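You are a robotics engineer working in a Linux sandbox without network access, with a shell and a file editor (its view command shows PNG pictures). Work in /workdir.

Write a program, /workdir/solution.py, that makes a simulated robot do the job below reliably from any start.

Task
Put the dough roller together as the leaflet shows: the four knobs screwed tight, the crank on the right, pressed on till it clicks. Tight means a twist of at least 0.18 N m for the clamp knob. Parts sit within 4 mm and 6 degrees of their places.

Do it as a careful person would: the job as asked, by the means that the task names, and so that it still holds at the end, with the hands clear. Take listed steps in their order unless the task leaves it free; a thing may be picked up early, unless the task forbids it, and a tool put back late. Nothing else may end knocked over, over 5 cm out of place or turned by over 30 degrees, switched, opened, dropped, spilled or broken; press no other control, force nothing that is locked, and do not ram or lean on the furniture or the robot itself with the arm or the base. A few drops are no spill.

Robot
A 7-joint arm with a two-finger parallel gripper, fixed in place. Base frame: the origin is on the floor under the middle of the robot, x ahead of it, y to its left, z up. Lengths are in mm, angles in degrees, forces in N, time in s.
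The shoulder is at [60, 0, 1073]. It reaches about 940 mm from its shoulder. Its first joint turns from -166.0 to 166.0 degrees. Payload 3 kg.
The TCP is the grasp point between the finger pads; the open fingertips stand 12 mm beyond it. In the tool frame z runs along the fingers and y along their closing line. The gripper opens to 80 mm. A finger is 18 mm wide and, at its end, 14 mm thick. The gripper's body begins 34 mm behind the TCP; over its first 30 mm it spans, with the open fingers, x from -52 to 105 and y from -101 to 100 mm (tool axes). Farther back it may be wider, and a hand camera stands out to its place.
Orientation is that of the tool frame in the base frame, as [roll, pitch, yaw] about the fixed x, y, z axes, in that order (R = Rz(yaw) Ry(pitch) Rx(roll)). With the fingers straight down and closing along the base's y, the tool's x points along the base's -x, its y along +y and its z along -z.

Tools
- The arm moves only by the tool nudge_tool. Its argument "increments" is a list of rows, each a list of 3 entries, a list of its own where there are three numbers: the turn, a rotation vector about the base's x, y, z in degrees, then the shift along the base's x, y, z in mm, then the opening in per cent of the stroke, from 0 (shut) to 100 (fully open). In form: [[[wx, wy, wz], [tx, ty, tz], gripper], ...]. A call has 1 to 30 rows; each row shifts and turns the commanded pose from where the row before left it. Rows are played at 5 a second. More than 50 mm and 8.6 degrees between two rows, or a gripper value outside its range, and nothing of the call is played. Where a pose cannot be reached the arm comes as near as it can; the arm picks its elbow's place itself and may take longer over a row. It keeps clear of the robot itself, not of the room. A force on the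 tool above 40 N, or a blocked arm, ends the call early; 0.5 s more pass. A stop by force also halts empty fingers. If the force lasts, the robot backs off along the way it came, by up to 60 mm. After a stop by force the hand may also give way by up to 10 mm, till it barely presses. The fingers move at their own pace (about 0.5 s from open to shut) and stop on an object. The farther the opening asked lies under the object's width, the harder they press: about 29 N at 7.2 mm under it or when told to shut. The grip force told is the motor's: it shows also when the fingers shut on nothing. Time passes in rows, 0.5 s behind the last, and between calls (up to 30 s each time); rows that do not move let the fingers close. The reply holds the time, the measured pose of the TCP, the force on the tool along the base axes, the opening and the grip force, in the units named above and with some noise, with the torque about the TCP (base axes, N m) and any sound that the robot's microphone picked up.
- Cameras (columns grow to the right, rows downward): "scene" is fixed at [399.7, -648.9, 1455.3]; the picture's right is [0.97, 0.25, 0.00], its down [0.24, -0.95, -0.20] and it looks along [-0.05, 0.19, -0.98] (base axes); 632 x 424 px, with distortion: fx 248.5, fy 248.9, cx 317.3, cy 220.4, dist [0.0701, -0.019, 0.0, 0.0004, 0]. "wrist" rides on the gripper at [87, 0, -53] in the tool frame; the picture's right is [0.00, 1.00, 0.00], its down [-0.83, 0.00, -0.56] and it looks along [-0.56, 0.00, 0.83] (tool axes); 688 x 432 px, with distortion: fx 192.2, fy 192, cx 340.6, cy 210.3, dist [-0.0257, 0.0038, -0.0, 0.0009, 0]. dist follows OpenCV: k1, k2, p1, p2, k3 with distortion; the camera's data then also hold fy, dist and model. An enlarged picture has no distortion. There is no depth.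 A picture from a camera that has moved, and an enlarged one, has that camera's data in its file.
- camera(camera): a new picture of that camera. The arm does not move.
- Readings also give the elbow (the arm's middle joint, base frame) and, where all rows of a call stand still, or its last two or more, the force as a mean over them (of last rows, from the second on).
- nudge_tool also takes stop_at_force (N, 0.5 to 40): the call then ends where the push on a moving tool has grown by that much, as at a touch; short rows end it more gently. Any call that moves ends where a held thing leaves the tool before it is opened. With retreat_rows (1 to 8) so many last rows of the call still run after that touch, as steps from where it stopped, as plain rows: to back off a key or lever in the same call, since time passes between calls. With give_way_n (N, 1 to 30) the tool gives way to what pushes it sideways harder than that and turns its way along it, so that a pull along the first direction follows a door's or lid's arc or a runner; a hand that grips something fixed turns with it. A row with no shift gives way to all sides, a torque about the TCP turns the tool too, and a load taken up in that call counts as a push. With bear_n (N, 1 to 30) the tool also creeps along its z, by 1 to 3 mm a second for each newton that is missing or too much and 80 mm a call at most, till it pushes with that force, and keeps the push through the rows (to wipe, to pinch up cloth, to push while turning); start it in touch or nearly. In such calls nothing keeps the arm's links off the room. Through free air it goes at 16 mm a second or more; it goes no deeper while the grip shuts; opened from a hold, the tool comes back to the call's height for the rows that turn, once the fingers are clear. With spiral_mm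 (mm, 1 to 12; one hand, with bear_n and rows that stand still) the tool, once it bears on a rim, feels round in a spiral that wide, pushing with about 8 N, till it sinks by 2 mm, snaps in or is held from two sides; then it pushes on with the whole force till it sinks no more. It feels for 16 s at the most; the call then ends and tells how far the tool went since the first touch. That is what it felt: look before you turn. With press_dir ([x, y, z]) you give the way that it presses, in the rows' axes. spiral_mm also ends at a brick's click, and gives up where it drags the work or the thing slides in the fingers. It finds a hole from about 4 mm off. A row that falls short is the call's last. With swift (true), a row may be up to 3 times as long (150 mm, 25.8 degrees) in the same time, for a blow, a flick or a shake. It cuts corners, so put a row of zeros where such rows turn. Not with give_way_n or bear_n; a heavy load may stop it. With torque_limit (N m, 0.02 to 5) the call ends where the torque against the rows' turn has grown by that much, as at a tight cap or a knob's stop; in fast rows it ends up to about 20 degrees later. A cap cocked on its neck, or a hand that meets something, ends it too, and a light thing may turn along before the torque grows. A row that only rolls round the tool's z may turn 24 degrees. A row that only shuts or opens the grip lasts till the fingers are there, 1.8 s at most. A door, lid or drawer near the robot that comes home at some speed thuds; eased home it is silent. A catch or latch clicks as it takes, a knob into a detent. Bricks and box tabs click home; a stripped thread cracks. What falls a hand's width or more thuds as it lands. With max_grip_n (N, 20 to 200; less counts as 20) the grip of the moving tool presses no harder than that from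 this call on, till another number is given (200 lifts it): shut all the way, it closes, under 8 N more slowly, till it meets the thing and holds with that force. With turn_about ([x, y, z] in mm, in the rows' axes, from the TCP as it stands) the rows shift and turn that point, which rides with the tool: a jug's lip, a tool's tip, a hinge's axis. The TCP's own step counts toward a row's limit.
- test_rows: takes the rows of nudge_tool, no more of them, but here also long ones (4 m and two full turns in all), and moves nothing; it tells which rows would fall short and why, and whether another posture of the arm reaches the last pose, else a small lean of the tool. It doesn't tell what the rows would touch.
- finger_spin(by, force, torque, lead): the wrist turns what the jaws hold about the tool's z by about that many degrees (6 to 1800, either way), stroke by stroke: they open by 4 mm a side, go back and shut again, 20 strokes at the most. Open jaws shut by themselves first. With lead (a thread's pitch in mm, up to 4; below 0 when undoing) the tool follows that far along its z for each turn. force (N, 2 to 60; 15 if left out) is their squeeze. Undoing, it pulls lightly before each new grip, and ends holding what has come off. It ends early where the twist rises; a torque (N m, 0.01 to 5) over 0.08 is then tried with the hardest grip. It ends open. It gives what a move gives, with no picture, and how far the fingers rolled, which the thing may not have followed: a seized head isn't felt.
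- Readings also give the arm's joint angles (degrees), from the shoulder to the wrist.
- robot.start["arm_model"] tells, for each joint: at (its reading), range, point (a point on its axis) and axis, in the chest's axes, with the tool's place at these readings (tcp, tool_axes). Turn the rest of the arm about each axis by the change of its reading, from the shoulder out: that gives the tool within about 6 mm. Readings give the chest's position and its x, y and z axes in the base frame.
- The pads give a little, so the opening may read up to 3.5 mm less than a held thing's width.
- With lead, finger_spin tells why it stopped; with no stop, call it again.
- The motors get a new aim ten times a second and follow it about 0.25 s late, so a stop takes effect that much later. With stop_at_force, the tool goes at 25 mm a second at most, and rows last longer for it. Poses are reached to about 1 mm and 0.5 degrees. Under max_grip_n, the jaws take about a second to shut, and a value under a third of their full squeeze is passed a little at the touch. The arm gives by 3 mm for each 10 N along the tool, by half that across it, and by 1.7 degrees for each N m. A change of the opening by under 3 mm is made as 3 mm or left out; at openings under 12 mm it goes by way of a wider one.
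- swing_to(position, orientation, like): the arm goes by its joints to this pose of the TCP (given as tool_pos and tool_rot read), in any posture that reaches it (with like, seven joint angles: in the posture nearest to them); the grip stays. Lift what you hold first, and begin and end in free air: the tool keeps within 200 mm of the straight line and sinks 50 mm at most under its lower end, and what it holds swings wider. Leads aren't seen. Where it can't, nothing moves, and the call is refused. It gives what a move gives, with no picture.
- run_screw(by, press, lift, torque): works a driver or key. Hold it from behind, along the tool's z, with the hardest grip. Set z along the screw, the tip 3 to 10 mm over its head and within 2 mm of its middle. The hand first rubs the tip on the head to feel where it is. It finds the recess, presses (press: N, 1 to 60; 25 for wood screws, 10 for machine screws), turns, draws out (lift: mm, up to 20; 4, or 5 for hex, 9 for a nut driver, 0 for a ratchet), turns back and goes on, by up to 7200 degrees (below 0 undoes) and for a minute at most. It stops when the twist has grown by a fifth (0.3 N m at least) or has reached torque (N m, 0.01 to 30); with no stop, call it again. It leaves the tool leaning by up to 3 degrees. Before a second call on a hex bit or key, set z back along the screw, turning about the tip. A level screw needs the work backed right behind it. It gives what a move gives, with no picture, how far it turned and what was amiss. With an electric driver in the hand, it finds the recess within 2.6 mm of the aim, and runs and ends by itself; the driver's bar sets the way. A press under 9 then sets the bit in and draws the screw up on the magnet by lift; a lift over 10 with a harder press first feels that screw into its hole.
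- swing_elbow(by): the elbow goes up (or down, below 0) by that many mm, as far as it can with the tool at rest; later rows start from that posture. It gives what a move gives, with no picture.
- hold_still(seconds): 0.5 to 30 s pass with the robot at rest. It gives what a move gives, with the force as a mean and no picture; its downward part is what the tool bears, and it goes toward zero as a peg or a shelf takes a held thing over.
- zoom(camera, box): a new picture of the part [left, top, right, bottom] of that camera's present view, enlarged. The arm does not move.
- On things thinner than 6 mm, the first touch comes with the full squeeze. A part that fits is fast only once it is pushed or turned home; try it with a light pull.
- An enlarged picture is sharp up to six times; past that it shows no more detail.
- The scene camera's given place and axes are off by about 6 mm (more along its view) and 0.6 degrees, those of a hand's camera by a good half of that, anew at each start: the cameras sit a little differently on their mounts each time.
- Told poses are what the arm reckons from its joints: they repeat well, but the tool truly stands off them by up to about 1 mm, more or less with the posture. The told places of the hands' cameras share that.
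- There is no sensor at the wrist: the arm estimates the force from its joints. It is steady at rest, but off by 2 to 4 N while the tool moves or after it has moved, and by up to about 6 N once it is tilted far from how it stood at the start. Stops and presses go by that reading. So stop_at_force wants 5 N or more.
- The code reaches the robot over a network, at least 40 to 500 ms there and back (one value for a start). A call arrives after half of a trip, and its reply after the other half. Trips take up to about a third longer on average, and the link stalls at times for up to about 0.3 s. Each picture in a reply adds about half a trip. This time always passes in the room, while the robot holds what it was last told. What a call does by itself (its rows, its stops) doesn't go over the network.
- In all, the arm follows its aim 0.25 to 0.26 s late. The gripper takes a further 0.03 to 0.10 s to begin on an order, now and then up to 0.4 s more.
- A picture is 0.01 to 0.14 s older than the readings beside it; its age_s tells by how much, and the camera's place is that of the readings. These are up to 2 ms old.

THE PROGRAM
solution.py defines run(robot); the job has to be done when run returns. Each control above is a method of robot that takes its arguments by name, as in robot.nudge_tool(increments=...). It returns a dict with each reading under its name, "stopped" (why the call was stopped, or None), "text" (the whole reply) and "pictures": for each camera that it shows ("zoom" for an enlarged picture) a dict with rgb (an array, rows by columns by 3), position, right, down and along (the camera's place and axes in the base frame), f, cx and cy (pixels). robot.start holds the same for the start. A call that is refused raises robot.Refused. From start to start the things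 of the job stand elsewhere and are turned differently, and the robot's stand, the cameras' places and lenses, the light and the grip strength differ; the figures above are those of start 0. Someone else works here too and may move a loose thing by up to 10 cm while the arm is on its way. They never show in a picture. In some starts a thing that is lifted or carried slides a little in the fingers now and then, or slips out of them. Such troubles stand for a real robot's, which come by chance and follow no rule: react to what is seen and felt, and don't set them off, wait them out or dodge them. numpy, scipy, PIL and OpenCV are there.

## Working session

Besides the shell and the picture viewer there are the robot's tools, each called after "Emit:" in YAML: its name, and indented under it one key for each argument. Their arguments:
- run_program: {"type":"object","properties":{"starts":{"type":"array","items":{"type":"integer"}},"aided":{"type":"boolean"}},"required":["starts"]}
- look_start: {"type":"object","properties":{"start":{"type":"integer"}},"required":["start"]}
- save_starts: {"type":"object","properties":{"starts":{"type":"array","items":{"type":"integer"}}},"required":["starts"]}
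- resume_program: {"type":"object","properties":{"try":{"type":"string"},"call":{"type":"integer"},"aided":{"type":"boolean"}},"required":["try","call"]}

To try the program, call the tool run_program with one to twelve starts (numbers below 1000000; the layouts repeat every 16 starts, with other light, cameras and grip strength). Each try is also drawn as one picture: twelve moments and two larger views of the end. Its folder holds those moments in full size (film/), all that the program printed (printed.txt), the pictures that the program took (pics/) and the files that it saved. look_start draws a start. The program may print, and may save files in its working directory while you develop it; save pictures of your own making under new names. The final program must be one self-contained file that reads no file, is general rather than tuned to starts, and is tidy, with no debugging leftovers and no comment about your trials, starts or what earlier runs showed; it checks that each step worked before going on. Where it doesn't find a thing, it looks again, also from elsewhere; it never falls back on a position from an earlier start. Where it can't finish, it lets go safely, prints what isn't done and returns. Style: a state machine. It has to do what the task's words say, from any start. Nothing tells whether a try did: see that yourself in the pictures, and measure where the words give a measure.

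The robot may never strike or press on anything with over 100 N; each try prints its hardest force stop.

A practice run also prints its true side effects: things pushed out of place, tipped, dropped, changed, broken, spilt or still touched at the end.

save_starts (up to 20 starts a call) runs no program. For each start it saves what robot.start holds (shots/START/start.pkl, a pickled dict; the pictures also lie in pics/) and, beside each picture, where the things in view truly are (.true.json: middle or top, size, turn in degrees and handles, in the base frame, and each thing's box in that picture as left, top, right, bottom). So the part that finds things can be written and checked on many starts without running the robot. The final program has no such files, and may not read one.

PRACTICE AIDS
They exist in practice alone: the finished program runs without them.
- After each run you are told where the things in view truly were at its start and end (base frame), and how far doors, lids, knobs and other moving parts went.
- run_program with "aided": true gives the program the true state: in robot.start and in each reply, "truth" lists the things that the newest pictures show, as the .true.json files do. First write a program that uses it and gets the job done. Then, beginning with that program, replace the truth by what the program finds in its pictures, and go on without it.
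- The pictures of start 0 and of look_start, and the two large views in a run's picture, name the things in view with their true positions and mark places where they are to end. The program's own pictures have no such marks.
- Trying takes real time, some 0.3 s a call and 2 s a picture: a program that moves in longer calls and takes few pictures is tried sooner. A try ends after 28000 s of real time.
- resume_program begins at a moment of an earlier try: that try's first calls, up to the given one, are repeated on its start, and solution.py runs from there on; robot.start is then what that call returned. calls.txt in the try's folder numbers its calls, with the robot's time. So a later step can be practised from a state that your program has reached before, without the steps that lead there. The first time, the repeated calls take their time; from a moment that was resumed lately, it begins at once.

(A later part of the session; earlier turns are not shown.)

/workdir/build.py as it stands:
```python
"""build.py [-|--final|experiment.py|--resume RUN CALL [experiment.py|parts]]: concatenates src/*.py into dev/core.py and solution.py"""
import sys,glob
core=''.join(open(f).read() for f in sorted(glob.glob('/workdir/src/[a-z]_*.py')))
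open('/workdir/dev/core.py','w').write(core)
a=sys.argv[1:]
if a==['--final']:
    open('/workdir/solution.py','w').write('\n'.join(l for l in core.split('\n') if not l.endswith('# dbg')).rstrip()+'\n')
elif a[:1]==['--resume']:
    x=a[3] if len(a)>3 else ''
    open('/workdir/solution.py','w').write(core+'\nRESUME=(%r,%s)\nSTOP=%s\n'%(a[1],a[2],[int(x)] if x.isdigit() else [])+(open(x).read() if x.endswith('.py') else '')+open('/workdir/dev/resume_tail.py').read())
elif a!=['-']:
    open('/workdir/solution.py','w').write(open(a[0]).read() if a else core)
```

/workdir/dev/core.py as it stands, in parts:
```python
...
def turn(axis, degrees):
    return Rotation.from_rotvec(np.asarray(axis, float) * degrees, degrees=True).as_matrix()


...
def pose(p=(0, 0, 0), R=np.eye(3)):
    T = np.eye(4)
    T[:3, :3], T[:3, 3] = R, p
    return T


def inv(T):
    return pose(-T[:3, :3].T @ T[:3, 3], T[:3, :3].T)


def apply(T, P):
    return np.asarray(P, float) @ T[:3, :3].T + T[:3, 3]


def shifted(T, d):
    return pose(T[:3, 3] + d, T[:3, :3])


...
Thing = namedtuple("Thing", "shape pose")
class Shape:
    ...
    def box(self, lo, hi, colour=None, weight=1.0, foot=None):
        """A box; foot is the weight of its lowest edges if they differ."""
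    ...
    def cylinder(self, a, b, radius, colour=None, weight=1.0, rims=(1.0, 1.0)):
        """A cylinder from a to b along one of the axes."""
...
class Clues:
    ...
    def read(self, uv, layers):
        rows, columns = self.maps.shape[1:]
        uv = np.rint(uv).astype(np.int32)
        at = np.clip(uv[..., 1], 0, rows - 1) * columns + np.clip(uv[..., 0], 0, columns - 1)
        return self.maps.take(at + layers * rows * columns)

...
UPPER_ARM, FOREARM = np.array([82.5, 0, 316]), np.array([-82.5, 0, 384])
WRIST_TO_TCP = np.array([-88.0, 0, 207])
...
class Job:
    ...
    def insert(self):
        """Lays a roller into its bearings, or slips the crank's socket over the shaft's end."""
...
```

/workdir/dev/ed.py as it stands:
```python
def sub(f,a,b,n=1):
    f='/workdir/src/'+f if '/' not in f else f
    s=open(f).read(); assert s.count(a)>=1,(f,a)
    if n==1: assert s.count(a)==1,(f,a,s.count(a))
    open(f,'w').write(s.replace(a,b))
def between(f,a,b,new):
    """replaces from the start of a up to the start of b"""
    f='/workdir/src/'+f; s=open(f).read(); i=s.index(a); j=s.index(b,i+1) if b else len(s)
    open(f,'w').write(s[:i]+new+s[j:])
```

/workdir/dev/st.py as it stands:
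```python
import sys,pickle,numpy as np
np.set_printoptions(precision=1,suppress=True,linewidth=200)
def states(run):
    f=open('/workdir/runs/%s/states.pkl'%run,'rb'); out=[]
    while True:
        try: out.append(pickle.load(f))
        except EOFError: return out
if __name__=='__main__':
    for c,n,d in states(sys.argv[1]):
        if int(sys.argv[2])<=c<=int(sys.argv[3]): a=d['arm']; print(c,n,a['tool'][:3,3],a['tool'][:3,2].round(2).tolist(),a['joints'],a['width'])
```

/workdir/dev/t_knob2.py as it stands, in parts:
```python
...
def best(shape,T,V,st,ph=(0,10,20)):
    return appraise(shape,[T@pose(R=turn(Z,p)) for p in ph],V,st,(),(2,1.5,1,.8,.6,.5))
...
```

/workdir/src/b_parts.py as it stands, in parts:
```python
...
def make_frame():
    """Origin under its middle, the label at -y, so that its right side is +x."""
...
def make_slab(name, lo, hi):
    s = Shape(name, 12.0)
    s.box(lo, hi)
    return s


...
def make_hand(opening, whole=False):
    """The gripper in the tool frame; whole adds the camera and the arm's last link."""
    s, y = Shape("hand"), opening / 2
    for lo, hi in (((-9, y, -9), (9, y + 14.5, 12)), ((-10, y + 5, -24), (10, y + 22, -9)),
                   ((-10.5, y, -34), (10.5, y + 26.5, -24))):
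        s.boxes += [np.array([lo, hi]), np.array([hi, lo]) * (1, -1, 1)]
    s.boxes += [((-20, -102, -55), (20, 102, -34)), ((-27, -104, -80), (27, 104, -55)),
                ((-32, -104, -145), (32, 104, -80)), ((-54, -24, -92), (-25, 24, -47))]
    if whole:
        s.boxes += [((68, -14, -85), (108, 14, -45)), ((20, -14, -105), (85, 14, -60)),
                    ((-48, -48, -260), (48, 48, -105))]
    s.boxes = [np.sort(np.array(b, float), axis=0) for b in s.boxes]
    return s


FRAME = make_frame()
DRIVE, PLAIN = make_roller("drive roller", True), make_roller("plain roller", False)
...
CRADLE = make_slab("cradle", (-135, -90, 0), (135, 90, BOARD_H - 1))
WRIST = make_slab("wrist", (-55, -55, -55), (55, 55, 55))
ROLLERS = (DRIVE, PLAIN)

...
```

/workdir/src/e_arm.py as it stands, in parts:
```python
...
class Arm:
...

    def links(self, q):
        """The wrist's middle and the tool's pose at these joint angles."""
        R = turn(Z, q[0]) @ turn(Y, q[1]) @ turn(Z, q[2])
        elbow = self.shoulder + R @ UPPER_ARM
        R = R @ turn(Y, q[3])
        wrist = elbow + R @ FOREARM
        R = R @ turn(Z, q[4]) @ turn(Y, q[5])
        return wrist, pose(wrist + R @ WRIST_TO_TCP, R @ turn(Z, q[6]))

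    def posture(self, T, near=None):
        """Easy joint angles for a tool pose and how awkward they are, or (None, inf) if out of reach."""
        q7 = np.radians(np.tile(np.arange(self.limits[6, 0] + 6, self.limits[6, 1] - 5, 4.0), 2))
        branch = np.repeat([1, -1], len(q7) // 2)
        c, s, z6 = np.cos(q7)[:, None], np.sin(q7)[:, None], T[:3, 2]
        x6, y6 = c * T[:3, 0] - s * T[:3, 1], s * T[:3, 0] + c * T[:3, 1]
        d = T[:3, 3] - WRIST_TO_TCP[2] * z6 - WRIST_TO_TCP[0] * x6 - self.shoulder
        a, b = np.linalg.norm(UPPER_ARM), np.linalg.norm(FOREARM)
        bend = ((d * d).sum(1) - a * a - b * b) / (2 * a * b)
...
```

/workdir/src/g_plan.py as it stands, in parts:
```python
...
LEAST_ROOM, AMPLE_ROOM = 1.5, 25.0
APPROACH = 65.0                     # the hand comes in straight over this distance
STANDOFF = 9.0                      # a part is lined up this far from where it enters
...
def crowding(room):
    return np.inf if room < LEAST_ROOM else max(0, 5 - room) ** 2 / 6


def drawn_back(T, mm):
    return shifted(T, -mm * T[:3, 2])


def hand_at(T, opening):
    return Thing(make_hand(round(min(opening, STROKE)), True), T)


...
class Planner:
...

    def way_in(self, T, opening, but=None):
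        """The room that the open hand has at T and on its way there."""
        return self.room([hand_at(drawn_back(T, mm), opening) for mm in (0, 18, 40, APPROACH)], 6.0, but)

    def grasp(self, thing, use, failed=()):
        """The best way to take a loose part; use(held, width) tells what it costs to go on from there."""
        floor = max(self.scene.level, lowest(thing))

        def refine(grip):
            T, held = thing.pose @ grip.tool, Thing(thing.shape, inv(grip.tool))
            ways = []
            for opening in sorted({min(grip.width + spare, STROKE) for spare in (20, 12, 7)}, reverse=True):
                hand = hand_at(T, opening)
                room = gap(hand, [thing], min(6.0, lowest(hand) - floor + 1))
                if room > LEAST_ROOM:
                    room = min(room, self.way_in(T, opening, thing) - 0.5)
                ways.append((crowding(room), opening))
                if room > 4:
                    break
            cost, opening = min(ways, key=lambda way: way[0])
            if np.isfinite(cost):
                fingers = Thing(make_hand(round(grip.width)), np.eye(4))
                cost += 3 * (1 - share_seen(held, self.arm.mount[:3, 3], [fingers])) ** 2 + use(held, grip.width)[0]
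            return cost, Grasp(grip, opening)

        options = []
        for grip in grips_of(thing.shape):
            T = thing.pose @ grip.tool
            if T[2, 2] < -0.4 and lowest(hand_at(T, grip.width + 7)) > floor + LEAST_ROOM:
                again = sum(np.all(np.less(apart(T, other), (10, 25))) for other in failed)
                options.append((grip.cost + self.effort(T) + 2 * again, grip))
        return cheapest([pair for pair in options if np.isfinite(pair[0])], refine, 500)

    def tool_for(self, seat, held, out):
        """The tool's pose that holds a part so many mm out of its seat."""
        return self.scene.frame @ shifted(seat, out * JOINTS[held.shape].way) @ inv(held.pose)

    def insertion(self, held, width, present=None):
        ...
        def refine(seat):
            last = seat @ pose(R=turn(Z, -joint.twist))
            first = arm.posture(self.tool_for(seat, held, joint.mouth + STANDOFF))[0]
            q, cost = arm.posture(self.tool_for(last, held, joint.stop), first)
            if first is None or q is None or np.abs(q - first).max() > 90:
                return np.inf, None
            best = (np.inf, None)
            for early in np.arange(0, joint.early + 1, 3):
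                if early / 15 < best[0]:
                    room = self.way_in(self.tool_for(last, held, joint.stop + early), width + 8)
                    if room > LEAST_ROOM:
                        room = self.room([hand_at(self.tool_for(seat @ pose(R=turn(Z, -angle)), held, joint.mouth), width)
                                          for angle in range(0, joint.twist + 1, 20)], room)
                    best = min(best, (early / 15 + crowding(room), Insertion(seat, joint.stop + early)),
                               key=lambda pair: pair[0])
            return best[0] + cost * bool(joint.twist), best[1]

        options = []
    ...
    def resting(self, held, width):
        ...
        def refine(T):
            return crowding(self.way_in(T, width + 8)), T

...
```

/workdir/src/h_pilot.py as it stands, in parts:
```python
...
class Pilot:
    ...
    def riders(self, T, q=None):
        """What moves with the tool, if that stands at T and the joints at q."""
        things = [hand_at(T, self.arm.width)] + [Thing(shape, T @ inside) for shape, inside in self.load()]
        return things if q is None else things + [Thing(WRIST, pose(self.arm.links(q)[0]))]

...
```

Emit:
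resume_program:
  try: "026_start23"
  call: 139
  aided: true

```text
start 23: the program ran to its end; ended at 268 s after 24 calls; force stops 0; side effects: wj middle1 is still touched; wj frame is still touched; picture: runs/030_start23/film.png
truly, at the start (base frame, mm): roller frame middle [519.0, -430.0, 812.0], turned 51.0 degrees; drive roller middle [735.0, -265.0, 768.0], turned -140.0 degrees; plain roller middle [790.0, -206.0, 768.0], turned -140.0 degrees; tall bearing block middle [421.0, -605.0, 769.0], turned -56.0 degrees; top bearing block middle [368.0, -552.0, 758.0], turned -135.0 degrees; tall bearing block middle [488.0, -748.0, 748.0], turned -136.0 degrees; top bearing block middle [329.0, -590.0, 758.0], turned -135.0 degrees; clamp knob middle [268.0, -602.0, 758.0], turned -135.0 degrees; clamp knob middle [202.0, -638.0, 758.0], turned -16.0 degrees; clamp knob middle [309.0, -643.0, 758.0], turned -135.0 degrees; clamp knob middle [237.0, -707.0, 750.0], turned -57.0 degrees; crank middle [301.0, -778.0, 752.0], turned -11.0 degrees; roller cradle middle [766.0, -239.0, 747.0], turned -140.0 degrees
truly, at the end (base frame, mm): roller frame middle [522.0, -430.0, 812.0], turned 52.0 degrees; drive roller middle [528.0, -422.0, 815.0], turned -38.0 degrees; plain roller middle [790.0, -206.0, 768.0], turned -140.0 degrees; tall bearing block middle [576.0, -361.0, 836.0], turned -128.0 degrees; top bearing block middle [368.0, -552.0, 758.0], turned -135.0 degrees; tall bearing block middle [491.0, -750.0, 749.0], turned -135.0 degrees; top bearing block middle [329.0, -590.0, 758.0], turned -135.0 degrees; clamp knob middle [268.0, -602.0, 758.0], turned -135.0 degrees; clamp knob middle [202.0, -638.0, 758.0],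 turned -16.0 degrees; clamp knob middle [309.0, -643.0, 758.0], turned -135.0 degrees; clamp knob middle [237.0, -707.0, 750.0], turned -57.0 degrees; crank middle [301.0, -778.0, 752.0], turned -11.0 degrees; parts board middle [354.0, -651.0, 751.0], turned -135.0 degrees
cpu 0 wall 169
```

```bash
cd /workdir && cat runs/030_start23/log.txt | cut -c1-700
```

```text
  route up 0.00 down 40.00 to [454.2 -704.5 803.4 | -179.8 -45.1 -52.1]
start (0.07 0.16 0.25) (0.12 -0.16 -65.23) (-73.20 61.60 11.80 84.40 -22.20 -9.40 -176.20) (1.00 -1.80 -0.30) (0.14 -0.13 -0.13) 242.40 None
fast 30 20 (-0.55 -0.23 1.74) (1.13 0.57 -31.34) (-72.90 69.20 13.50 73.50 -22.80 -5.60 -177.40) (0.60 -0.60 -0.30) (0.04 -0.06 -0.05) 243.40 None
   rest (-0.65 -0.23 0.64) (0.30 0.65 -30.61) (-72.80 69.30 13.40 73.40 -22.70 -5.70 -177.30) (-0.30 -0.40 -0.10) (0.19 -0.09 -0.02) 245.10 None
fast 65 10 (0.17 -0.04 0.15) (0.20 -0.11 -65.01) (-73.20 61.60 11.60 84.20 -23.40 -9.40 -175.10) (0.40 -1.30 0.20) (0.02 -0.14 -0.14) 246.60 None
   rest (0.07 0.06 0.45) (0.32 -0.10 -65.32) (-73.30 61.60 11.60 84.30 -23.40 -9.30 -175.10) (0.30 -1.50 0.80) (0.10 -0.09 -0.12) 248.30 None
fast 30 10 (-0.05 -0.33 0.24) (0.33 0.24 -30.00) (-73.00 69.50 13.60 73.10 -23.90 -5.40 -176.50) (0.60 0.30 0.30) (-0.02 -0.10 -0.24) 249.80 None
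   rest (-0.25 -0.33 0.34) (0.32 0.40 -30.16) (-73.00 69.50 13.50 73.20 -23.90 -5.60 -176.40) (0.80 0.20 0.30) (-0.03 -0.11 -0.22) 251.40 None
fast 65 10 (0.17 -0.04 -0.05) (0.06 -0.11 -64.86) (-73.30 61.70 11.50 84.10 -24.50 -9.30 -174.00) (-0.10 -0.10 -0.20) (0.10 -0.08 -0.10) 252.90 None
   rest (0.27 -0.24 0.05) (0.29 -0.07 -64.78) (-73.30 61.70 11.60 84.00 -24.50 -9.20 -174.00) (0.10 -0.20 -0.30) (0.09 -0.06 -0.10) 254.60 None
at 60 (-0.02 -0.05 -0.02) (0.01 0.05 -59.96) (-73.30 62.80 11.80 82.60 -24.60 -8.80 -174.10) (0.00 -1.20 -0.60) (0.09 -0.21 -0.11) 255.60 None
at 55 (-0.20 0.13 0.70) (0.34 0.08 -55.66) (-73.20 63.70 12.00 81.30 -24.60 -8.40 -174.30) (0.40 -0.50 -0.50) (-0.05 -0.03 0.07) 256.90 None
at 50 (0.11 0.02 0.53) (0.41 -0.10 -50.34) (-73.20 64.80 12.20 79.70 -24.70 -7.80 -174.40) (0.10 -0.30 -0.10) (0.03 -0.02 -0.01) 258.00 None
at 45 (0.42 0.11 0.26) (0.30 -0.40 -45.06) (-73.10 66.00 12.50 78.10 -24.70 -7.30 -174.60) (-0.40 -0.70 -0.60) (0.12 -0.13 0.04) 259.10 None
at 40 (0.03 -0.21 0.39) (0.40 0.10 -40.14) (-73.20 67.10 12.80 76.50 -24.80 -6.70 -174.90) (-0.20 -1.00 -0.40) (0.12 -0.06 0.07) 260.40 None
at 35 (0.54 0.58 0.31) (0.13 -0.78 -35.31) (-73.00 68.30 13.10 74.80 -24.90 -6.10 -175.00) (0.80 -1.60 -0.60) (0.00 -0.24 -0.03) 261.60 None
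at 30 (-3.55 -1.53 0.04) (-0.66 3.74 -30.73) (-72.70 69.20 13.30 73.60 -20.20 -5.80 -179.60) (0.50 -1.50 -0.30) (0.17 -0.17 0.10) 262.90 None
at 25 (-4.14 -3.05 1.67) (1.08 5.13 -26.29) (-72.60 70.50 13.60 71.70 -20.20 -5.10 -179.90) (0.80 -0.70 0.00) (0.14 0.05 0.02) 264.20 None
at 20 (-3.23 -3.46 2.09) (2.01 4.67 -20.96) (-72.60 71.70 14.00 69.70 -20.30 -4.40 -180.20) (0.40 0.10 0.50) (-0.03 -0.03 -0.13) 265.50 None
at 15 (-2.82 -2.57 2.12) (1.72 3.80 -16.30) (-72.60 72.80 14.60 68.20 -20.40 -3.80 -180.50) (-0.70 -0.50 2.00) (0.25 -0.13 0.00) 266.50 None
at 10 (-2.51 -1.49 5.15) (3.39 2.88 -13.90) (-73.00 73.90 15.70 66.60 -20.70 -3.10 -181.10) (-1.50 -1.60 8.00) (0.20 -0.40 0.00) 267.60 None
```

```bash
cd /workdir && grep -n "  frame s\|calibrated\|SETBACK" runs/026_start23/log.txt | head -14 | cut -c1-150; python3 - <<'EOF'
import sys; sys.path.insert(0,'/workdir/dev')
from st import *
for c,n,d in states('026_start23'):
    if n in('next_step',): print(c,n,d['scene']['frame'][:3,3], np.degrees(np.arctan2(d['scene']['frame'][1,0],d['scene']['frame'][0,0])).round(1))
EOF
ls runs/030_start23/film
```

```text
17:calibrated [519.2 -430.0 740.2 | -0.0 -0.0 51.2] [3.7 -0.7 1.8 | -0.3 0.3 0.2] s0.87/m2969/n5 err(0.2 -0.0 0.2)
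61:  frame s0.75/m80/n1 (0.29 -0.16 -0.03) err(0.5 -0.2 0.2)
78:  frame s0.89/m1038/n2 (-0.32 0.07 0.05) err(0.1 -0.1 0.2)
97:SETBACK the fingers met something at the tall block
141:  frame s0.90/m552/n1 (0.10 -0.16 0.03) err(0.2 -0.3 0.2)
158:  frame s0.94/m489/n2 (-0.18 0.27 -0.04) err(0.1 -0.0 0.2)
177:SETBACK a move was stopped: stopped in row 2: the arm was blocked; the commanded pose is now the measured one
205:  frame s0.85/m220/n1 (-0.55 -0.23 0.16) err(-0.5 -0.3 0.2)
222:  frame s0.86/m759/n2 (0.65 0.28 -0.13) err(0.2 0.0 0.2)
251:  frame s0.92/m100/n1 (-0.05 0.32 0.05) err(0.1 0.3 0.2)
268:  frame s0.94/m703/n2 (-0.02 -0.25 -0.10) err(0.1 0.1 0.2)
300:  frame s0.97/m365/n1 (0.14 0.20 0.04) err(0.2 0.3 0.2)
317:  frame s0.80/m314/n2 (-0.20 0.06 0.12) err(0.0 0.3 0.2)
348:  frame s0.89/m377/n1 (-0.00 -0.69 -0.05) err(0.0 -0.3 0.2)
38 next_step [ 519.2 -430.   740.2] 51.2
75 next_step [ 519.1 -430.1  740.2] 51.2
89 next_step [ 519.1 -430.1  740.2] 51.2
133 next_step [ 519.1 -430.   740.2] 51.2
146 next_step [ 519.1 -430.   740.2] 51.2
182 next_step [ 519.2 -430.   740.2] 51.2
219 next_step [ 519.1 -429.9  740.2] 51.2
257 next_step [ 519.  -429.7  740.2] 51.3
295 next_step [ 519.1 -430.4  740.2] 51.3
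341 next_step [ 519.1 -429.7  740.2] 51.2
376 next_step [ 519.  -430.3  740.2] 51.1
410 next_step [ 518.9 -429.9  740.2] 51.2
445 next_step [ 519.1 -429.9  740.2] 51.2
473 next_step [ 519.1 -429.9  740.2] 51.2
481 next_step [ 519.1 -429.9  740.2] 51.2
522 next_step [ 519.4 -430.1  740.2] 51.3
00_0s.png
01_24s.png
02_35s.png
03_53s.png
04_96s.png
05_116s.png
06_129s.png
07_153s.png
08_172s.png
09_205s.png
10_231s.png
11_268s.png
```

View /workdir/runs/030_start23/film.png

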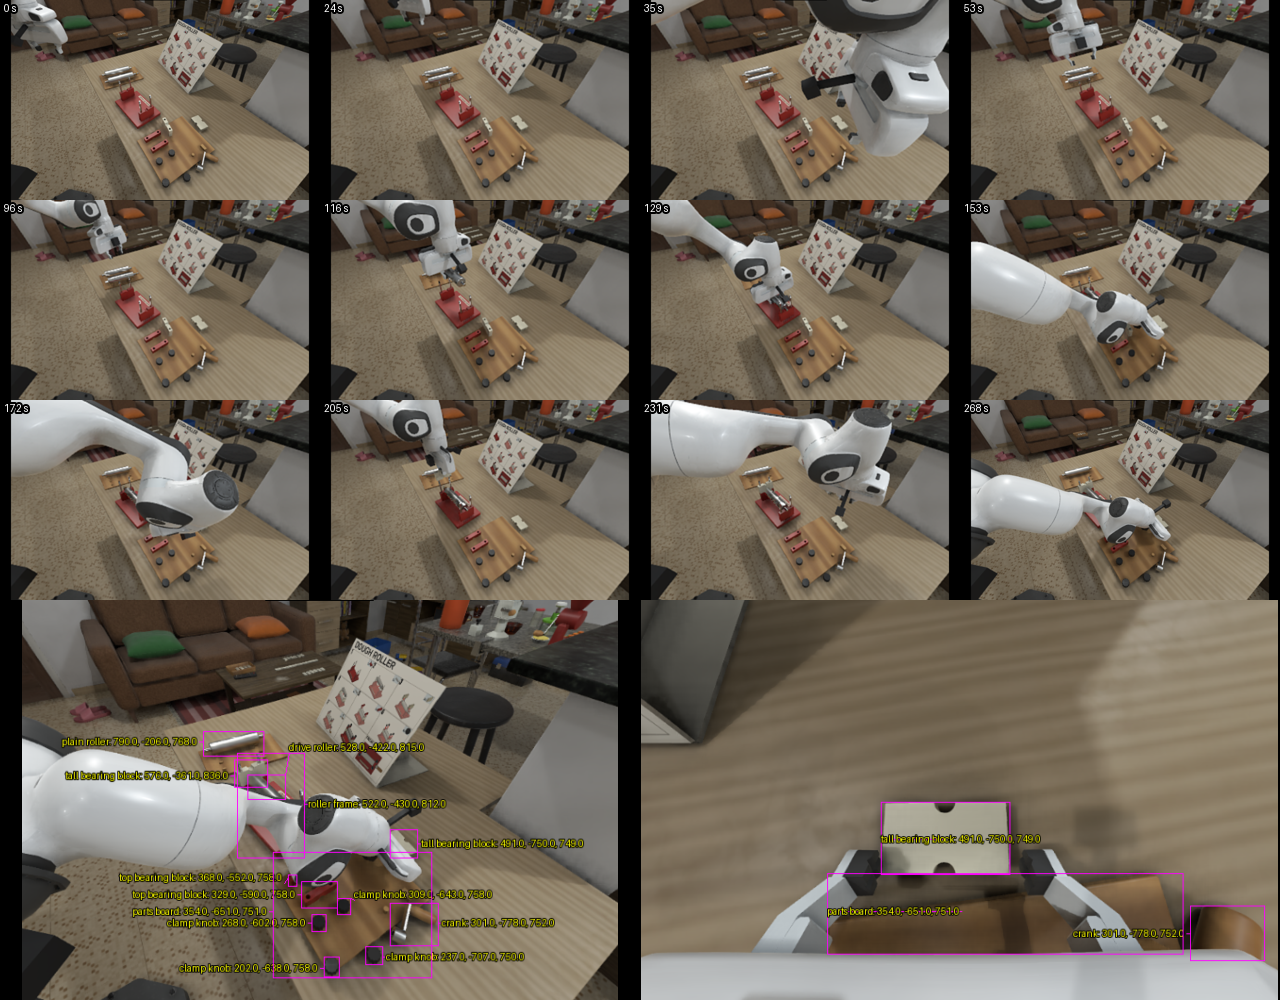

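```bash
cd /workdir && cat dev/xlib.py | head -20; python3 - <<'EOF'
import sys; sys.path.insert(0,'/workdir/dev')
from core import *
np.set_printoptions(precision=2,suppress=True)
sh=np.array([60,0,1073.])
def frames(q):
    R = turn(Z, q[0]) @ turn(Y, q[1]) @ turn(Z, q[2]); elbow = sh + R @ UPPER_ARM
    R = R @ turn(Y, q[3]); wrist = elbow + R @ FOREARM
    R5=R @ turn(Z, q[4]); R6=R5@turn(Y,q[5])
    return elbow,pose(wrist,R5),pose(wrist,R6),wrist+R6@WRIST_TO_TCP
F=pose((519.2,-430,740.2),turn(Z,51.2))
for q in ([-73.00,68.30,13.10,74.80,-24.90,-6.10,-175.00],[-72.70,69.20,13.30,73.60,-20.20,-5.80,-179.60],[-72.60,71.70,14.00,69.70,-20.30,-4.40,-180.20],[-60.2,48.3,-2.,100.,-1.6,1.7,4.9]):
    e,T5,T6,tcp=frames(q); print('elbow',e,'wrist',T5[:3,3],'tcp',tcp)
    for y in (-27,27): print('  stud top in link5',apply(inv(T5)@F,(-88,y,144)),'knob top',apply(inv(T5)@F,(-88,y,157)))
EOF
```

```text
import sys,pickle,time
sys.path.insert(0,'/workdir/dev')
from core import *
np.set_printoptions(precision=2,suppress=True,linewidth=160)
def truth(reply,name):
    t=reply['truth']
    if isinstance(t,dict): t=t.get('things',t)
    return [x for x in t if x['name']==name]
def show(T): return '%s %s'%(T[:3,3],Rotation.from_matrix(T[:3,:3]).as_euler('xyz',degrees=True))
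def overlay(view,items,name=None,scale=1):
    im=cv2.resize(view.rgb[...,::-1].copy(),None,fx=scale,fy=scale,interpolation=cv2.INTER_CUBIC)
    for shape,T in items:
        e=Edges(view,shape,T,[(s,U) for s,U in items if U is not T])
        for uv in e.uv:
            cv2.circle(im,tuple(np.round(((uv+0.5)*scale-0.5)*16).astype(int)),12,(0,255,0),-1,cv2.LINE_AA,4)
    if name: cv2.imwrite(name,im)
    return im
def view_pose(target,yaw,tilt,dist,off=-0.2):
    R=pointing_down(yaw,tilt)
    d=unit([off,0,1.])
elbow [ 172.41 -303.72 1115.18] wrist [ 333.76 -560.97  866.07] tcp [ 468.27 -720.57  782.25]
  stud top in link5 [-68.19 142.17  20.95] knob top [-76.35 141.4   10.85]
  stud top in link5 [-26.46 133.07 -12.09] knob top [-34.62 132.31 -22.19]
elbow [ 174.44 -303.62 1110.16] wrist [ 337.84 -561.28  862.82] tcp [ 466.03 -726.25  779.49]
  stud top in link5 [-56.06 144.17  17.57] knob top [-64.31 144.12   7.53]
  stud top in link5 [-15.42 131.8  -15.77] knob top [-23.67 131.74 -25.81]
elbow [ 176.28 -304.31 1096.22] wrist [ 342.81 -567.5   856.94] tcp [ 470.25 -733.32  774.13]
  stud top in link5 [-51.89 144.62   9.4 ] knob top [-60.41 144.65  -0.42]
  stud top in link5 [-12.29 131.82 -25.02] knob top [-20.82 131.85 -34.84]
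elbow [ 202.01 -253.76 1221.65] wrist [ 325.21 -496.44  938.47] tcp [ 409.79 -655.02  803.23]
  stud top in link5 [-56.05 131.33  92.11] knob top [-62.87 130.8   81.06]
  stud top in link5 [-12.83 111.67  66.39] knob top [-19.65 111.14  55.34]
```

```bash
cd /workdir && cat > /tmp/e.py <<'EOF'
import sys; sys.path.insert(0,'/workdir/dev')
from ed import *
sub('b_parts.py','''FRAME = make_frame()''','''def make_forearm():
    """Origin in the wrist's middle, y along the wrist's axis, z away from the elbow; it bulges to one side."""
    s = Shape("forearm", 20.0, berth=12.0)
    s.cylinder((0, -56, 0), (0, 131, 0), 56.0)
    s.box((-48, -55, -265), (48, 122, 0))
    return s


FRAME = make_frame()''')
sub('b_parts.py','WRIST = make_slab("wrist", (-55, -55, -55), (55, 55, 55))\n','FOREARM = make_forearm()\n')
sub('b_parts.py','((-48, -48, -260), (48, 48, -105))','((-48, -48, -290), (48, 48, -105))')
s=open('/workdir/src/e_arm.py').read().replace('FOREARM','LOWER_ARM'); open('/workdir/src/e_arm.py','w').write(s)
between('e_arm.py','    def links(self, q):','    def posture(','''    def links(self, q):
        """The forearm and the tool's pose at these joint angles."""
        R = turn(Z, q[0]) @ turn(Y, q[1]) @ turn(Z, q[2])
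        wrist = self.shoulder + R @ UPPER_ARM + R @ turn(Y, q[3]) @ LOWER_ARM
        forearm = pose(wrist, R @ turn(Y, q[3]) @ turn(Z, q[4]))
        return Thing(FOREARM, forearm), forearm @ pose(R=turn(Y, q[5])) @ pose(WRIST_TO_TCP, turn(Z, q[6]))

''')
sub('h_pilot.py','things + [Thing(WRIST, pose(self.arm.links(q)[0]))]','things + [self.arm.links(q)[0]]')
between('g_plan.py','    def way_in(self','    def grasp(self','''    def way_in(self, T, opening, but=None):
        """The room that the open hand has at T and on its way there."""
        return self.room([hand_at(drawn_back(T, mm), opening) for mm in (0, 18, 40, APPROACH)], 6.0, but)

    def strain(self, *way):
        """The cost of bringing the forearm near anything while the tool passes through these poses."""
        q, room = None, AMPLE_ROOM
        for T in way:
            q = self.arm.posture(T, q)[0]
            if q is None:
                return np.inf
            room = self.room([self.arm.links(q)[0]], room)
        return crowding(room / 4)

''')
sub('g_plan.py','''            cost, opening = min(ways, key=lambda way: way[0])
            if np.isfinite(cost):
''','''            cost, opening = min(ways, key=lambda way: way[0])
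            if np.isfinite(cost):
                cost += self.strain(drawn_back(T, APPROACH), T)
            if np.isfinite(cost):
''')
sub('g_plan.py','''            return best[0] + cost * bool(joint.twist), best[1]
''','''            way = [self.tool_for(seat, held, joint.mouth + STANDOFF), self.tool_for(last, held, joint.stop)]
            return best[0] + cost * bool(joint.twist) + self.strain(*way), best[1]
''')
sub('g_plan.py','''            return crowding(self.way_in(T, width + 8)), T''','''            return crowding(self.way_in(T, width + 8)) + self.strain(shifted(T, 35 * Z), T, drawn_back(T, APPROACH)), T''')
EOF
python3 /tmp/e.py && python3 build.py - && cat dev/t_plan.py dev/par.sh
```

```text
from t_det import *
import os,core
def fake_arm(D):
    a=Arm.__new__(Arm); st=D['start']; m=st['arm_model']
    a.shoulder=np.add(st['chest position'],m['point'][0]); a.limits=np.array(m['range']); a.take(st)
    a.mount=inv(a.tool)@camera_pose(st['pictures']['wrist']); a.opening=80; return a
def scene_of(k):
    f=f'/workdir/dev/scene{k}.pkl'; D,F,V,ref=setup(k); sc=Scene(F,ref); S={s.name:s for s in (*JOINTS,BOARD,CRADLE,LEAFLET)}
    if not os.path.exists(f):
        T=things(D)
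        for x in T:
            P=true_pose(x) if x['name'] in SH else None
            if P is not None and SH[x['name']] in JOINTS and not any(t.shape is SH[x['name']] and np.linalg.norm(t.pose[:3,3]-P[:3,3])<15 for t in sc.loose): sc.loose.append(Thing(SH[x['name']],P))
        x=[x for x in T if x['name']=='parts board'][0]; sc.around[BOARD]=Thing(BOARD,true_pose(x))
        x=[x for x in T if x['name']=='leaflet'][0]; sc.around[LEAFLET]=Thing(LEAFLET,pose((*x['centre'][:2],740),turn(Z,x['yaw'])))
        sc.note_cradle(); keep=list(sc.loose)
        views=[v for e,v in V if e['tag'] in('near','survey')]
        clues=[Clues(v,740,ref,sc.standing()) for v in views]
        for shape in JOINTS:
            if sc.missing(shape): sc.accept([s for c in clues for s in sc.discover(shape,c,views)],clues)
        pickle.dump(([(t.shape.name,t.pose) for t in sc.loose],[(t.shape.name,t.pose) for t in sc.around.values()]),open(f,'wb'))
    L,A=pickle.load(open(f,'rb')); sc.loose=[Thing(S[n],T) for n,T in L]; sc.around={S[n]:Thing(S[n],T) for n,T in A}; sc.around[LEAFLET]=Thing(LEAFLET,sc.around[LEAFLET].pose@pose((0,-82,0)))
    return fake_arm(D),sc
if __name__=='__main__':
  for k in map(int,sys.argv[1:]):
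    arm,sc=scene_of(k); P=Planner(arm,sc); out=[]; t00=time.time()
    for shape in JOINTS:
        while sc.free_seats(shape):
            L=[t for t in sc.loose if t.shape is shape]
            if not L: out.append('MISSING '+shape.name); sc.fitted.append((shape,pose(sc.free_seats(shape)[0],JOINTS[shape].turns[0]))); continue
            t0=time.time(); c,g=P.grasp(L[0],P.insertion); dt=time.time()-t0
            if g is None:
                c,g=P.grasp(L[0],P.easing)
                if g:
                    sc.forget(L[0]); held=Thing(shape,inv(g.grip.tool)); c2,T=P.resting(held,g.grip.width); out.append('(down %.1f w%d l%.0f, %.1f)'%(c,g.grip.width,angle_between((L[0].pose@g.grip.tool)[:3,2],-Z),c2))
                    L=[Thing(shape,T@held.pose)]; sc.loose.append(L[0]); c,g=P.grasp(L[0],P.insertion); dt=time.time()-t0
            if g is None:
                out.append('NONE %s %.0fs'%(shape.name,dt)); sc.forget(L[0]); sc.fitted.append((shape,pose(sc.free_seats(shape)[0],JOINTS[shape].turns[0]))); continue
            held=Thing(shape,inv(g.grip.tool)); ci,ins=P.insertion(held,g.grip.width)
            l1=angle_between((L[0].pose@g.grip.tool)[:3,2],-Z); l2=angle_between(P.tool_for(ins.seat,held,0)[:3,2],-Z)
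            out.append('%s%.1f w%d l%.0f/%.0f%s%s'%(shape.name[:2],c,g.grip.width,l1,l2,' e%d'%(ins.depth-JOINTS[shape].stop) if ins.depth>JOINTS[shape].stop else '',' %.0fs'%dt if dt>2.5 else ''))
            sc.forget(L[0]); sc.fitted.append((shape,ins.seat))
    print(k%16,'%.0fs'%(time.time()-t00),' | '.join(out[10:]),flush=True)
#!/bin/bash
# par.sh script [args]: runs it on starts 16..31 in two halves
s=$1; shift
(python3 $s "$@" 16 17 18 19 20 21 22 23 > /tmp/a.txt 2>&1 & python3 $s "$@" 24 25 26 27 28 29 30 31 > /tmp/b.txt 2>&1; wait); cat /tmp/a.txt /tmp/b.txt
```

```bash
cd /workdir/dev && sed -i "s/' | '.join(out\[10:\])/' | '.join(out)/" t_plan.py && ./par.sh t_plan.py | cut -c1-330
```

```text
0 5s dr0.1 w40 l0/0 | ta0.0 w16 l0/0 | ta0.1 w16 l0/0 | pl0.1 w40 l0/0 | to1.9 w76 l0/0 | to1.8 w16 l0/0 e18 | kn0.2 w25 l0/0 | kn0.2 w25 l0/0 | kn0.2 w25 l0/0 | kn0.4 w25 l0/0 | cr1.7 w20 l2/15
1 11s dr0.2 w40 l0/0 | ta0.0 w16 l0/0 | ta0.0 w16 l0/0 | pl0.1 w40 l0/0 | to1.8 w16 l0/0 e18 3s | to1.9 w76 l0/0 | kn0.2 w25 l0/0 | kn0.2 w25 l0/0 | kn0.3 w25 l0/0 | kn0.4 w25 l0/0 | cr2.1 w20 l15/15 4s
2 6s dr0.1 w40 l0/0 | ta0.0 w16 l0/0 | ta1.9 w16 l9/15 e9 | pl0.1 w40 l0/0 | to1.9 w76 l0/0 | to1.8 w16 l0/0 e18 | kn0.2 w25 l0/0 | kn0.2 w25 l0/0 | kn0.2 w25 l0/0 | kn0.4 w25 l0/0 | cr1.9 w56 l2/15
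3 5s dr0.1 w40 l0/0 | ta0.0 w16 l0/0 | ta0.2 w16 l9/0 | pl0.1 w40 l0/0 | to1.9 w76 l0/0 | to1.8 w16 l0/0 e18 | kn0.2 w25 l0/0 | kn0.2 w25 l0/0 | kn0.2 w25 l0/0 | kn0.2 w25 l0/0 | cr4.2 w20 l8/15
4 9s dr0.2 w40 l0/0 | ta0.0 w16 l0/0 | ta0.0 w16 l0/0 | pl0.1 w40 l0/0 | to1.9 w76 l0/0 | to1.8 w16 l0/0 e18 | kn0.2 w25 l0/0 | kn0.2 w25 l0/0 | kn0.2 w25 l0/0 | kn1.7 w25 l0/0 | cr3.0 w20 l19/15 3s
5 6s dr0.2 w40 l0/0 | ta0.0 w16 l0/0 | ta0.0 w16 l0/0 | pl0.1 w40 l0/0 | to1.8 w16 l0/0 e18 3s | to1.8 w16 l0/0 e18 | kn0.2 w25 l0/0 | kn0.2 w25 l0/0 | kn0.2 w25 l0/0 | kn0.2 w25 l0/0 | cr2.5 w56 l3/15
6 9s dr0.1 w40 l0/0 | ta0.0 w16 l0/0 | ta2.8 w16 l25/30 e9 | pl0.1 w40 l0/0 | to1.8 w16 l0/0 e18 | to1.8 w16 l0/0 e18 | kn0.2 w25 l0/0 | kn0.2 w25 l0/0 | kn0.2 w25 l0/0 | kn0.2 w25 l0/0 | cr5.0 w20 l30/60 3s
7 9s dr0.2 w40 l0/0 | ta0.0 w16 l0/0 | NONE tall block 0s | pl0.1 w40 l0/0 | to1.9 w76 l0/0 | to1.8 w16 l0/0 e18 | kn0.2 w25 l0/0 | kn0.2 w25 l0/0 | kn0.2 w25 l0/0 | kn1.1 w25 l0/0 | (down 3.2 w20 l20, 2.1) | cr1.2 w20 l0/15 3s
8 7s dr0.2 w40 l0/0 | ta2.3 w16 l30/30 e9 | ta0.0 w16 l0/0 | pl0.1 w40 l0/0 | to1.8 w16 l0/0 e18 | to1.8 w16 l0/0 e18 | kn0.2 w25 l0/0 | kn0.2 w25 l0/0 | kn0.2 w25 l0/0 | kn0.2 w25 l0/0 | cr2.0 w56 l8/15
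9 11s dr0.2 w40 l0/0 | ta0.0 w16 l0/0 | ta0.0 w16 l0/0 | pl0.1 w40 l0/0 | to1.8 w16 l0/0 e18 3s | to2.9 w76 l11/15 | kn0.2 w25 l0/0 | kn0.2 w25 l0/0 | kn0.2 w25 l0/0 | kn0.2 w25 l0/0 | cr4.6 w20 l45/45 7s
10 9s dr0.1 w40 l0/0 | ta0.8 w16 l0/0 | ta0.0 w16 l0/0 | pl0.1 w40 l0/0 | to1.9 w76 l0/0 | to1.8 w16 l0/0 e18 | kn0.2 w25 l0/0 | kn0.2 w25 l0/0 | kn0.2 w25 l0/0 | kn0.6 w25 l0/0 | cr5.0 w20 l30/60 3s
11 8s dr0.8 w40 l15/15 | ta0.0 w16 l0/0 | ta0.0 w16 l0/0 | pl2.4 w40 l24/24 | to1.8 w16 l0/0 e18 3s | to1.8 w16 l0/0 e18 | kn0.2 w25 l0/0 | kn0.2 w25 l0/0 | kn0.2 w25 l0/0 | kn0.6 w25 l0/0 | cr1.4 w20 l1/15
12 7s dr0.2 w40 l0/0 | ta0.0 w16 l0/0 | ta0.0 w16 l0/0 | pl0.1 w40 l0/0 | to1.8 w16 l0/0 e18 3s | to1.8 w16 l0/0 e18 | kn0.2 w25 l0/0 | kn0.4 w25 l0/0 | kn0.2 w25 l0/0 | kn0.2 w25 l0/0 | cr2.1 w20 l13/15
13 8s dr0.1 w40 l0/0 | ta0.0 w16 l0/0 | ta0.0 w16 l0/0 | pl0.1 w40 l0/0 | to1.8 w16 l0/0 e18 3s | to1.8 w16 l0/0 e18 | kn0.2 w25 l0/0 | kn0.2 w25 l0/0 | kn0.2 w25 l0/0 | kn1.7 w25 l9/0 | cr2.2 w56 l7/15
14 7s dr0.3 w40 l0/0 | ta0.0 w16 l0/0 | ta0.0 w16 l0/0 | pl0.1 w40 l0/0 | to2.8 w16 l15/15 e15 4s | to1.8 w16 l0/0 e18 | kn0.2 w25 l0/0 | kn0.2 w25 l0/0 | kn0.2 w25 l0/0 | kn0.3 w25 l0/0 | cr1.9 w56 l2/15
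15 9s dr0.2 w40 l0/0 | ta0.0 w16 l0/0 | ta7.2 w76 l30/60 | pl0.1 w40 l0/0 | to1.8 w16 l0/0 e18 3s | to1.8 w16 l0/0 e18 | kn0.2 w25 l0/0 | kn0.2 w25 l0/0 | kn0.2 w25 l0/0 | kn0.2 w25 l0/0 | cr1.8 w20 l12/15 3s
```

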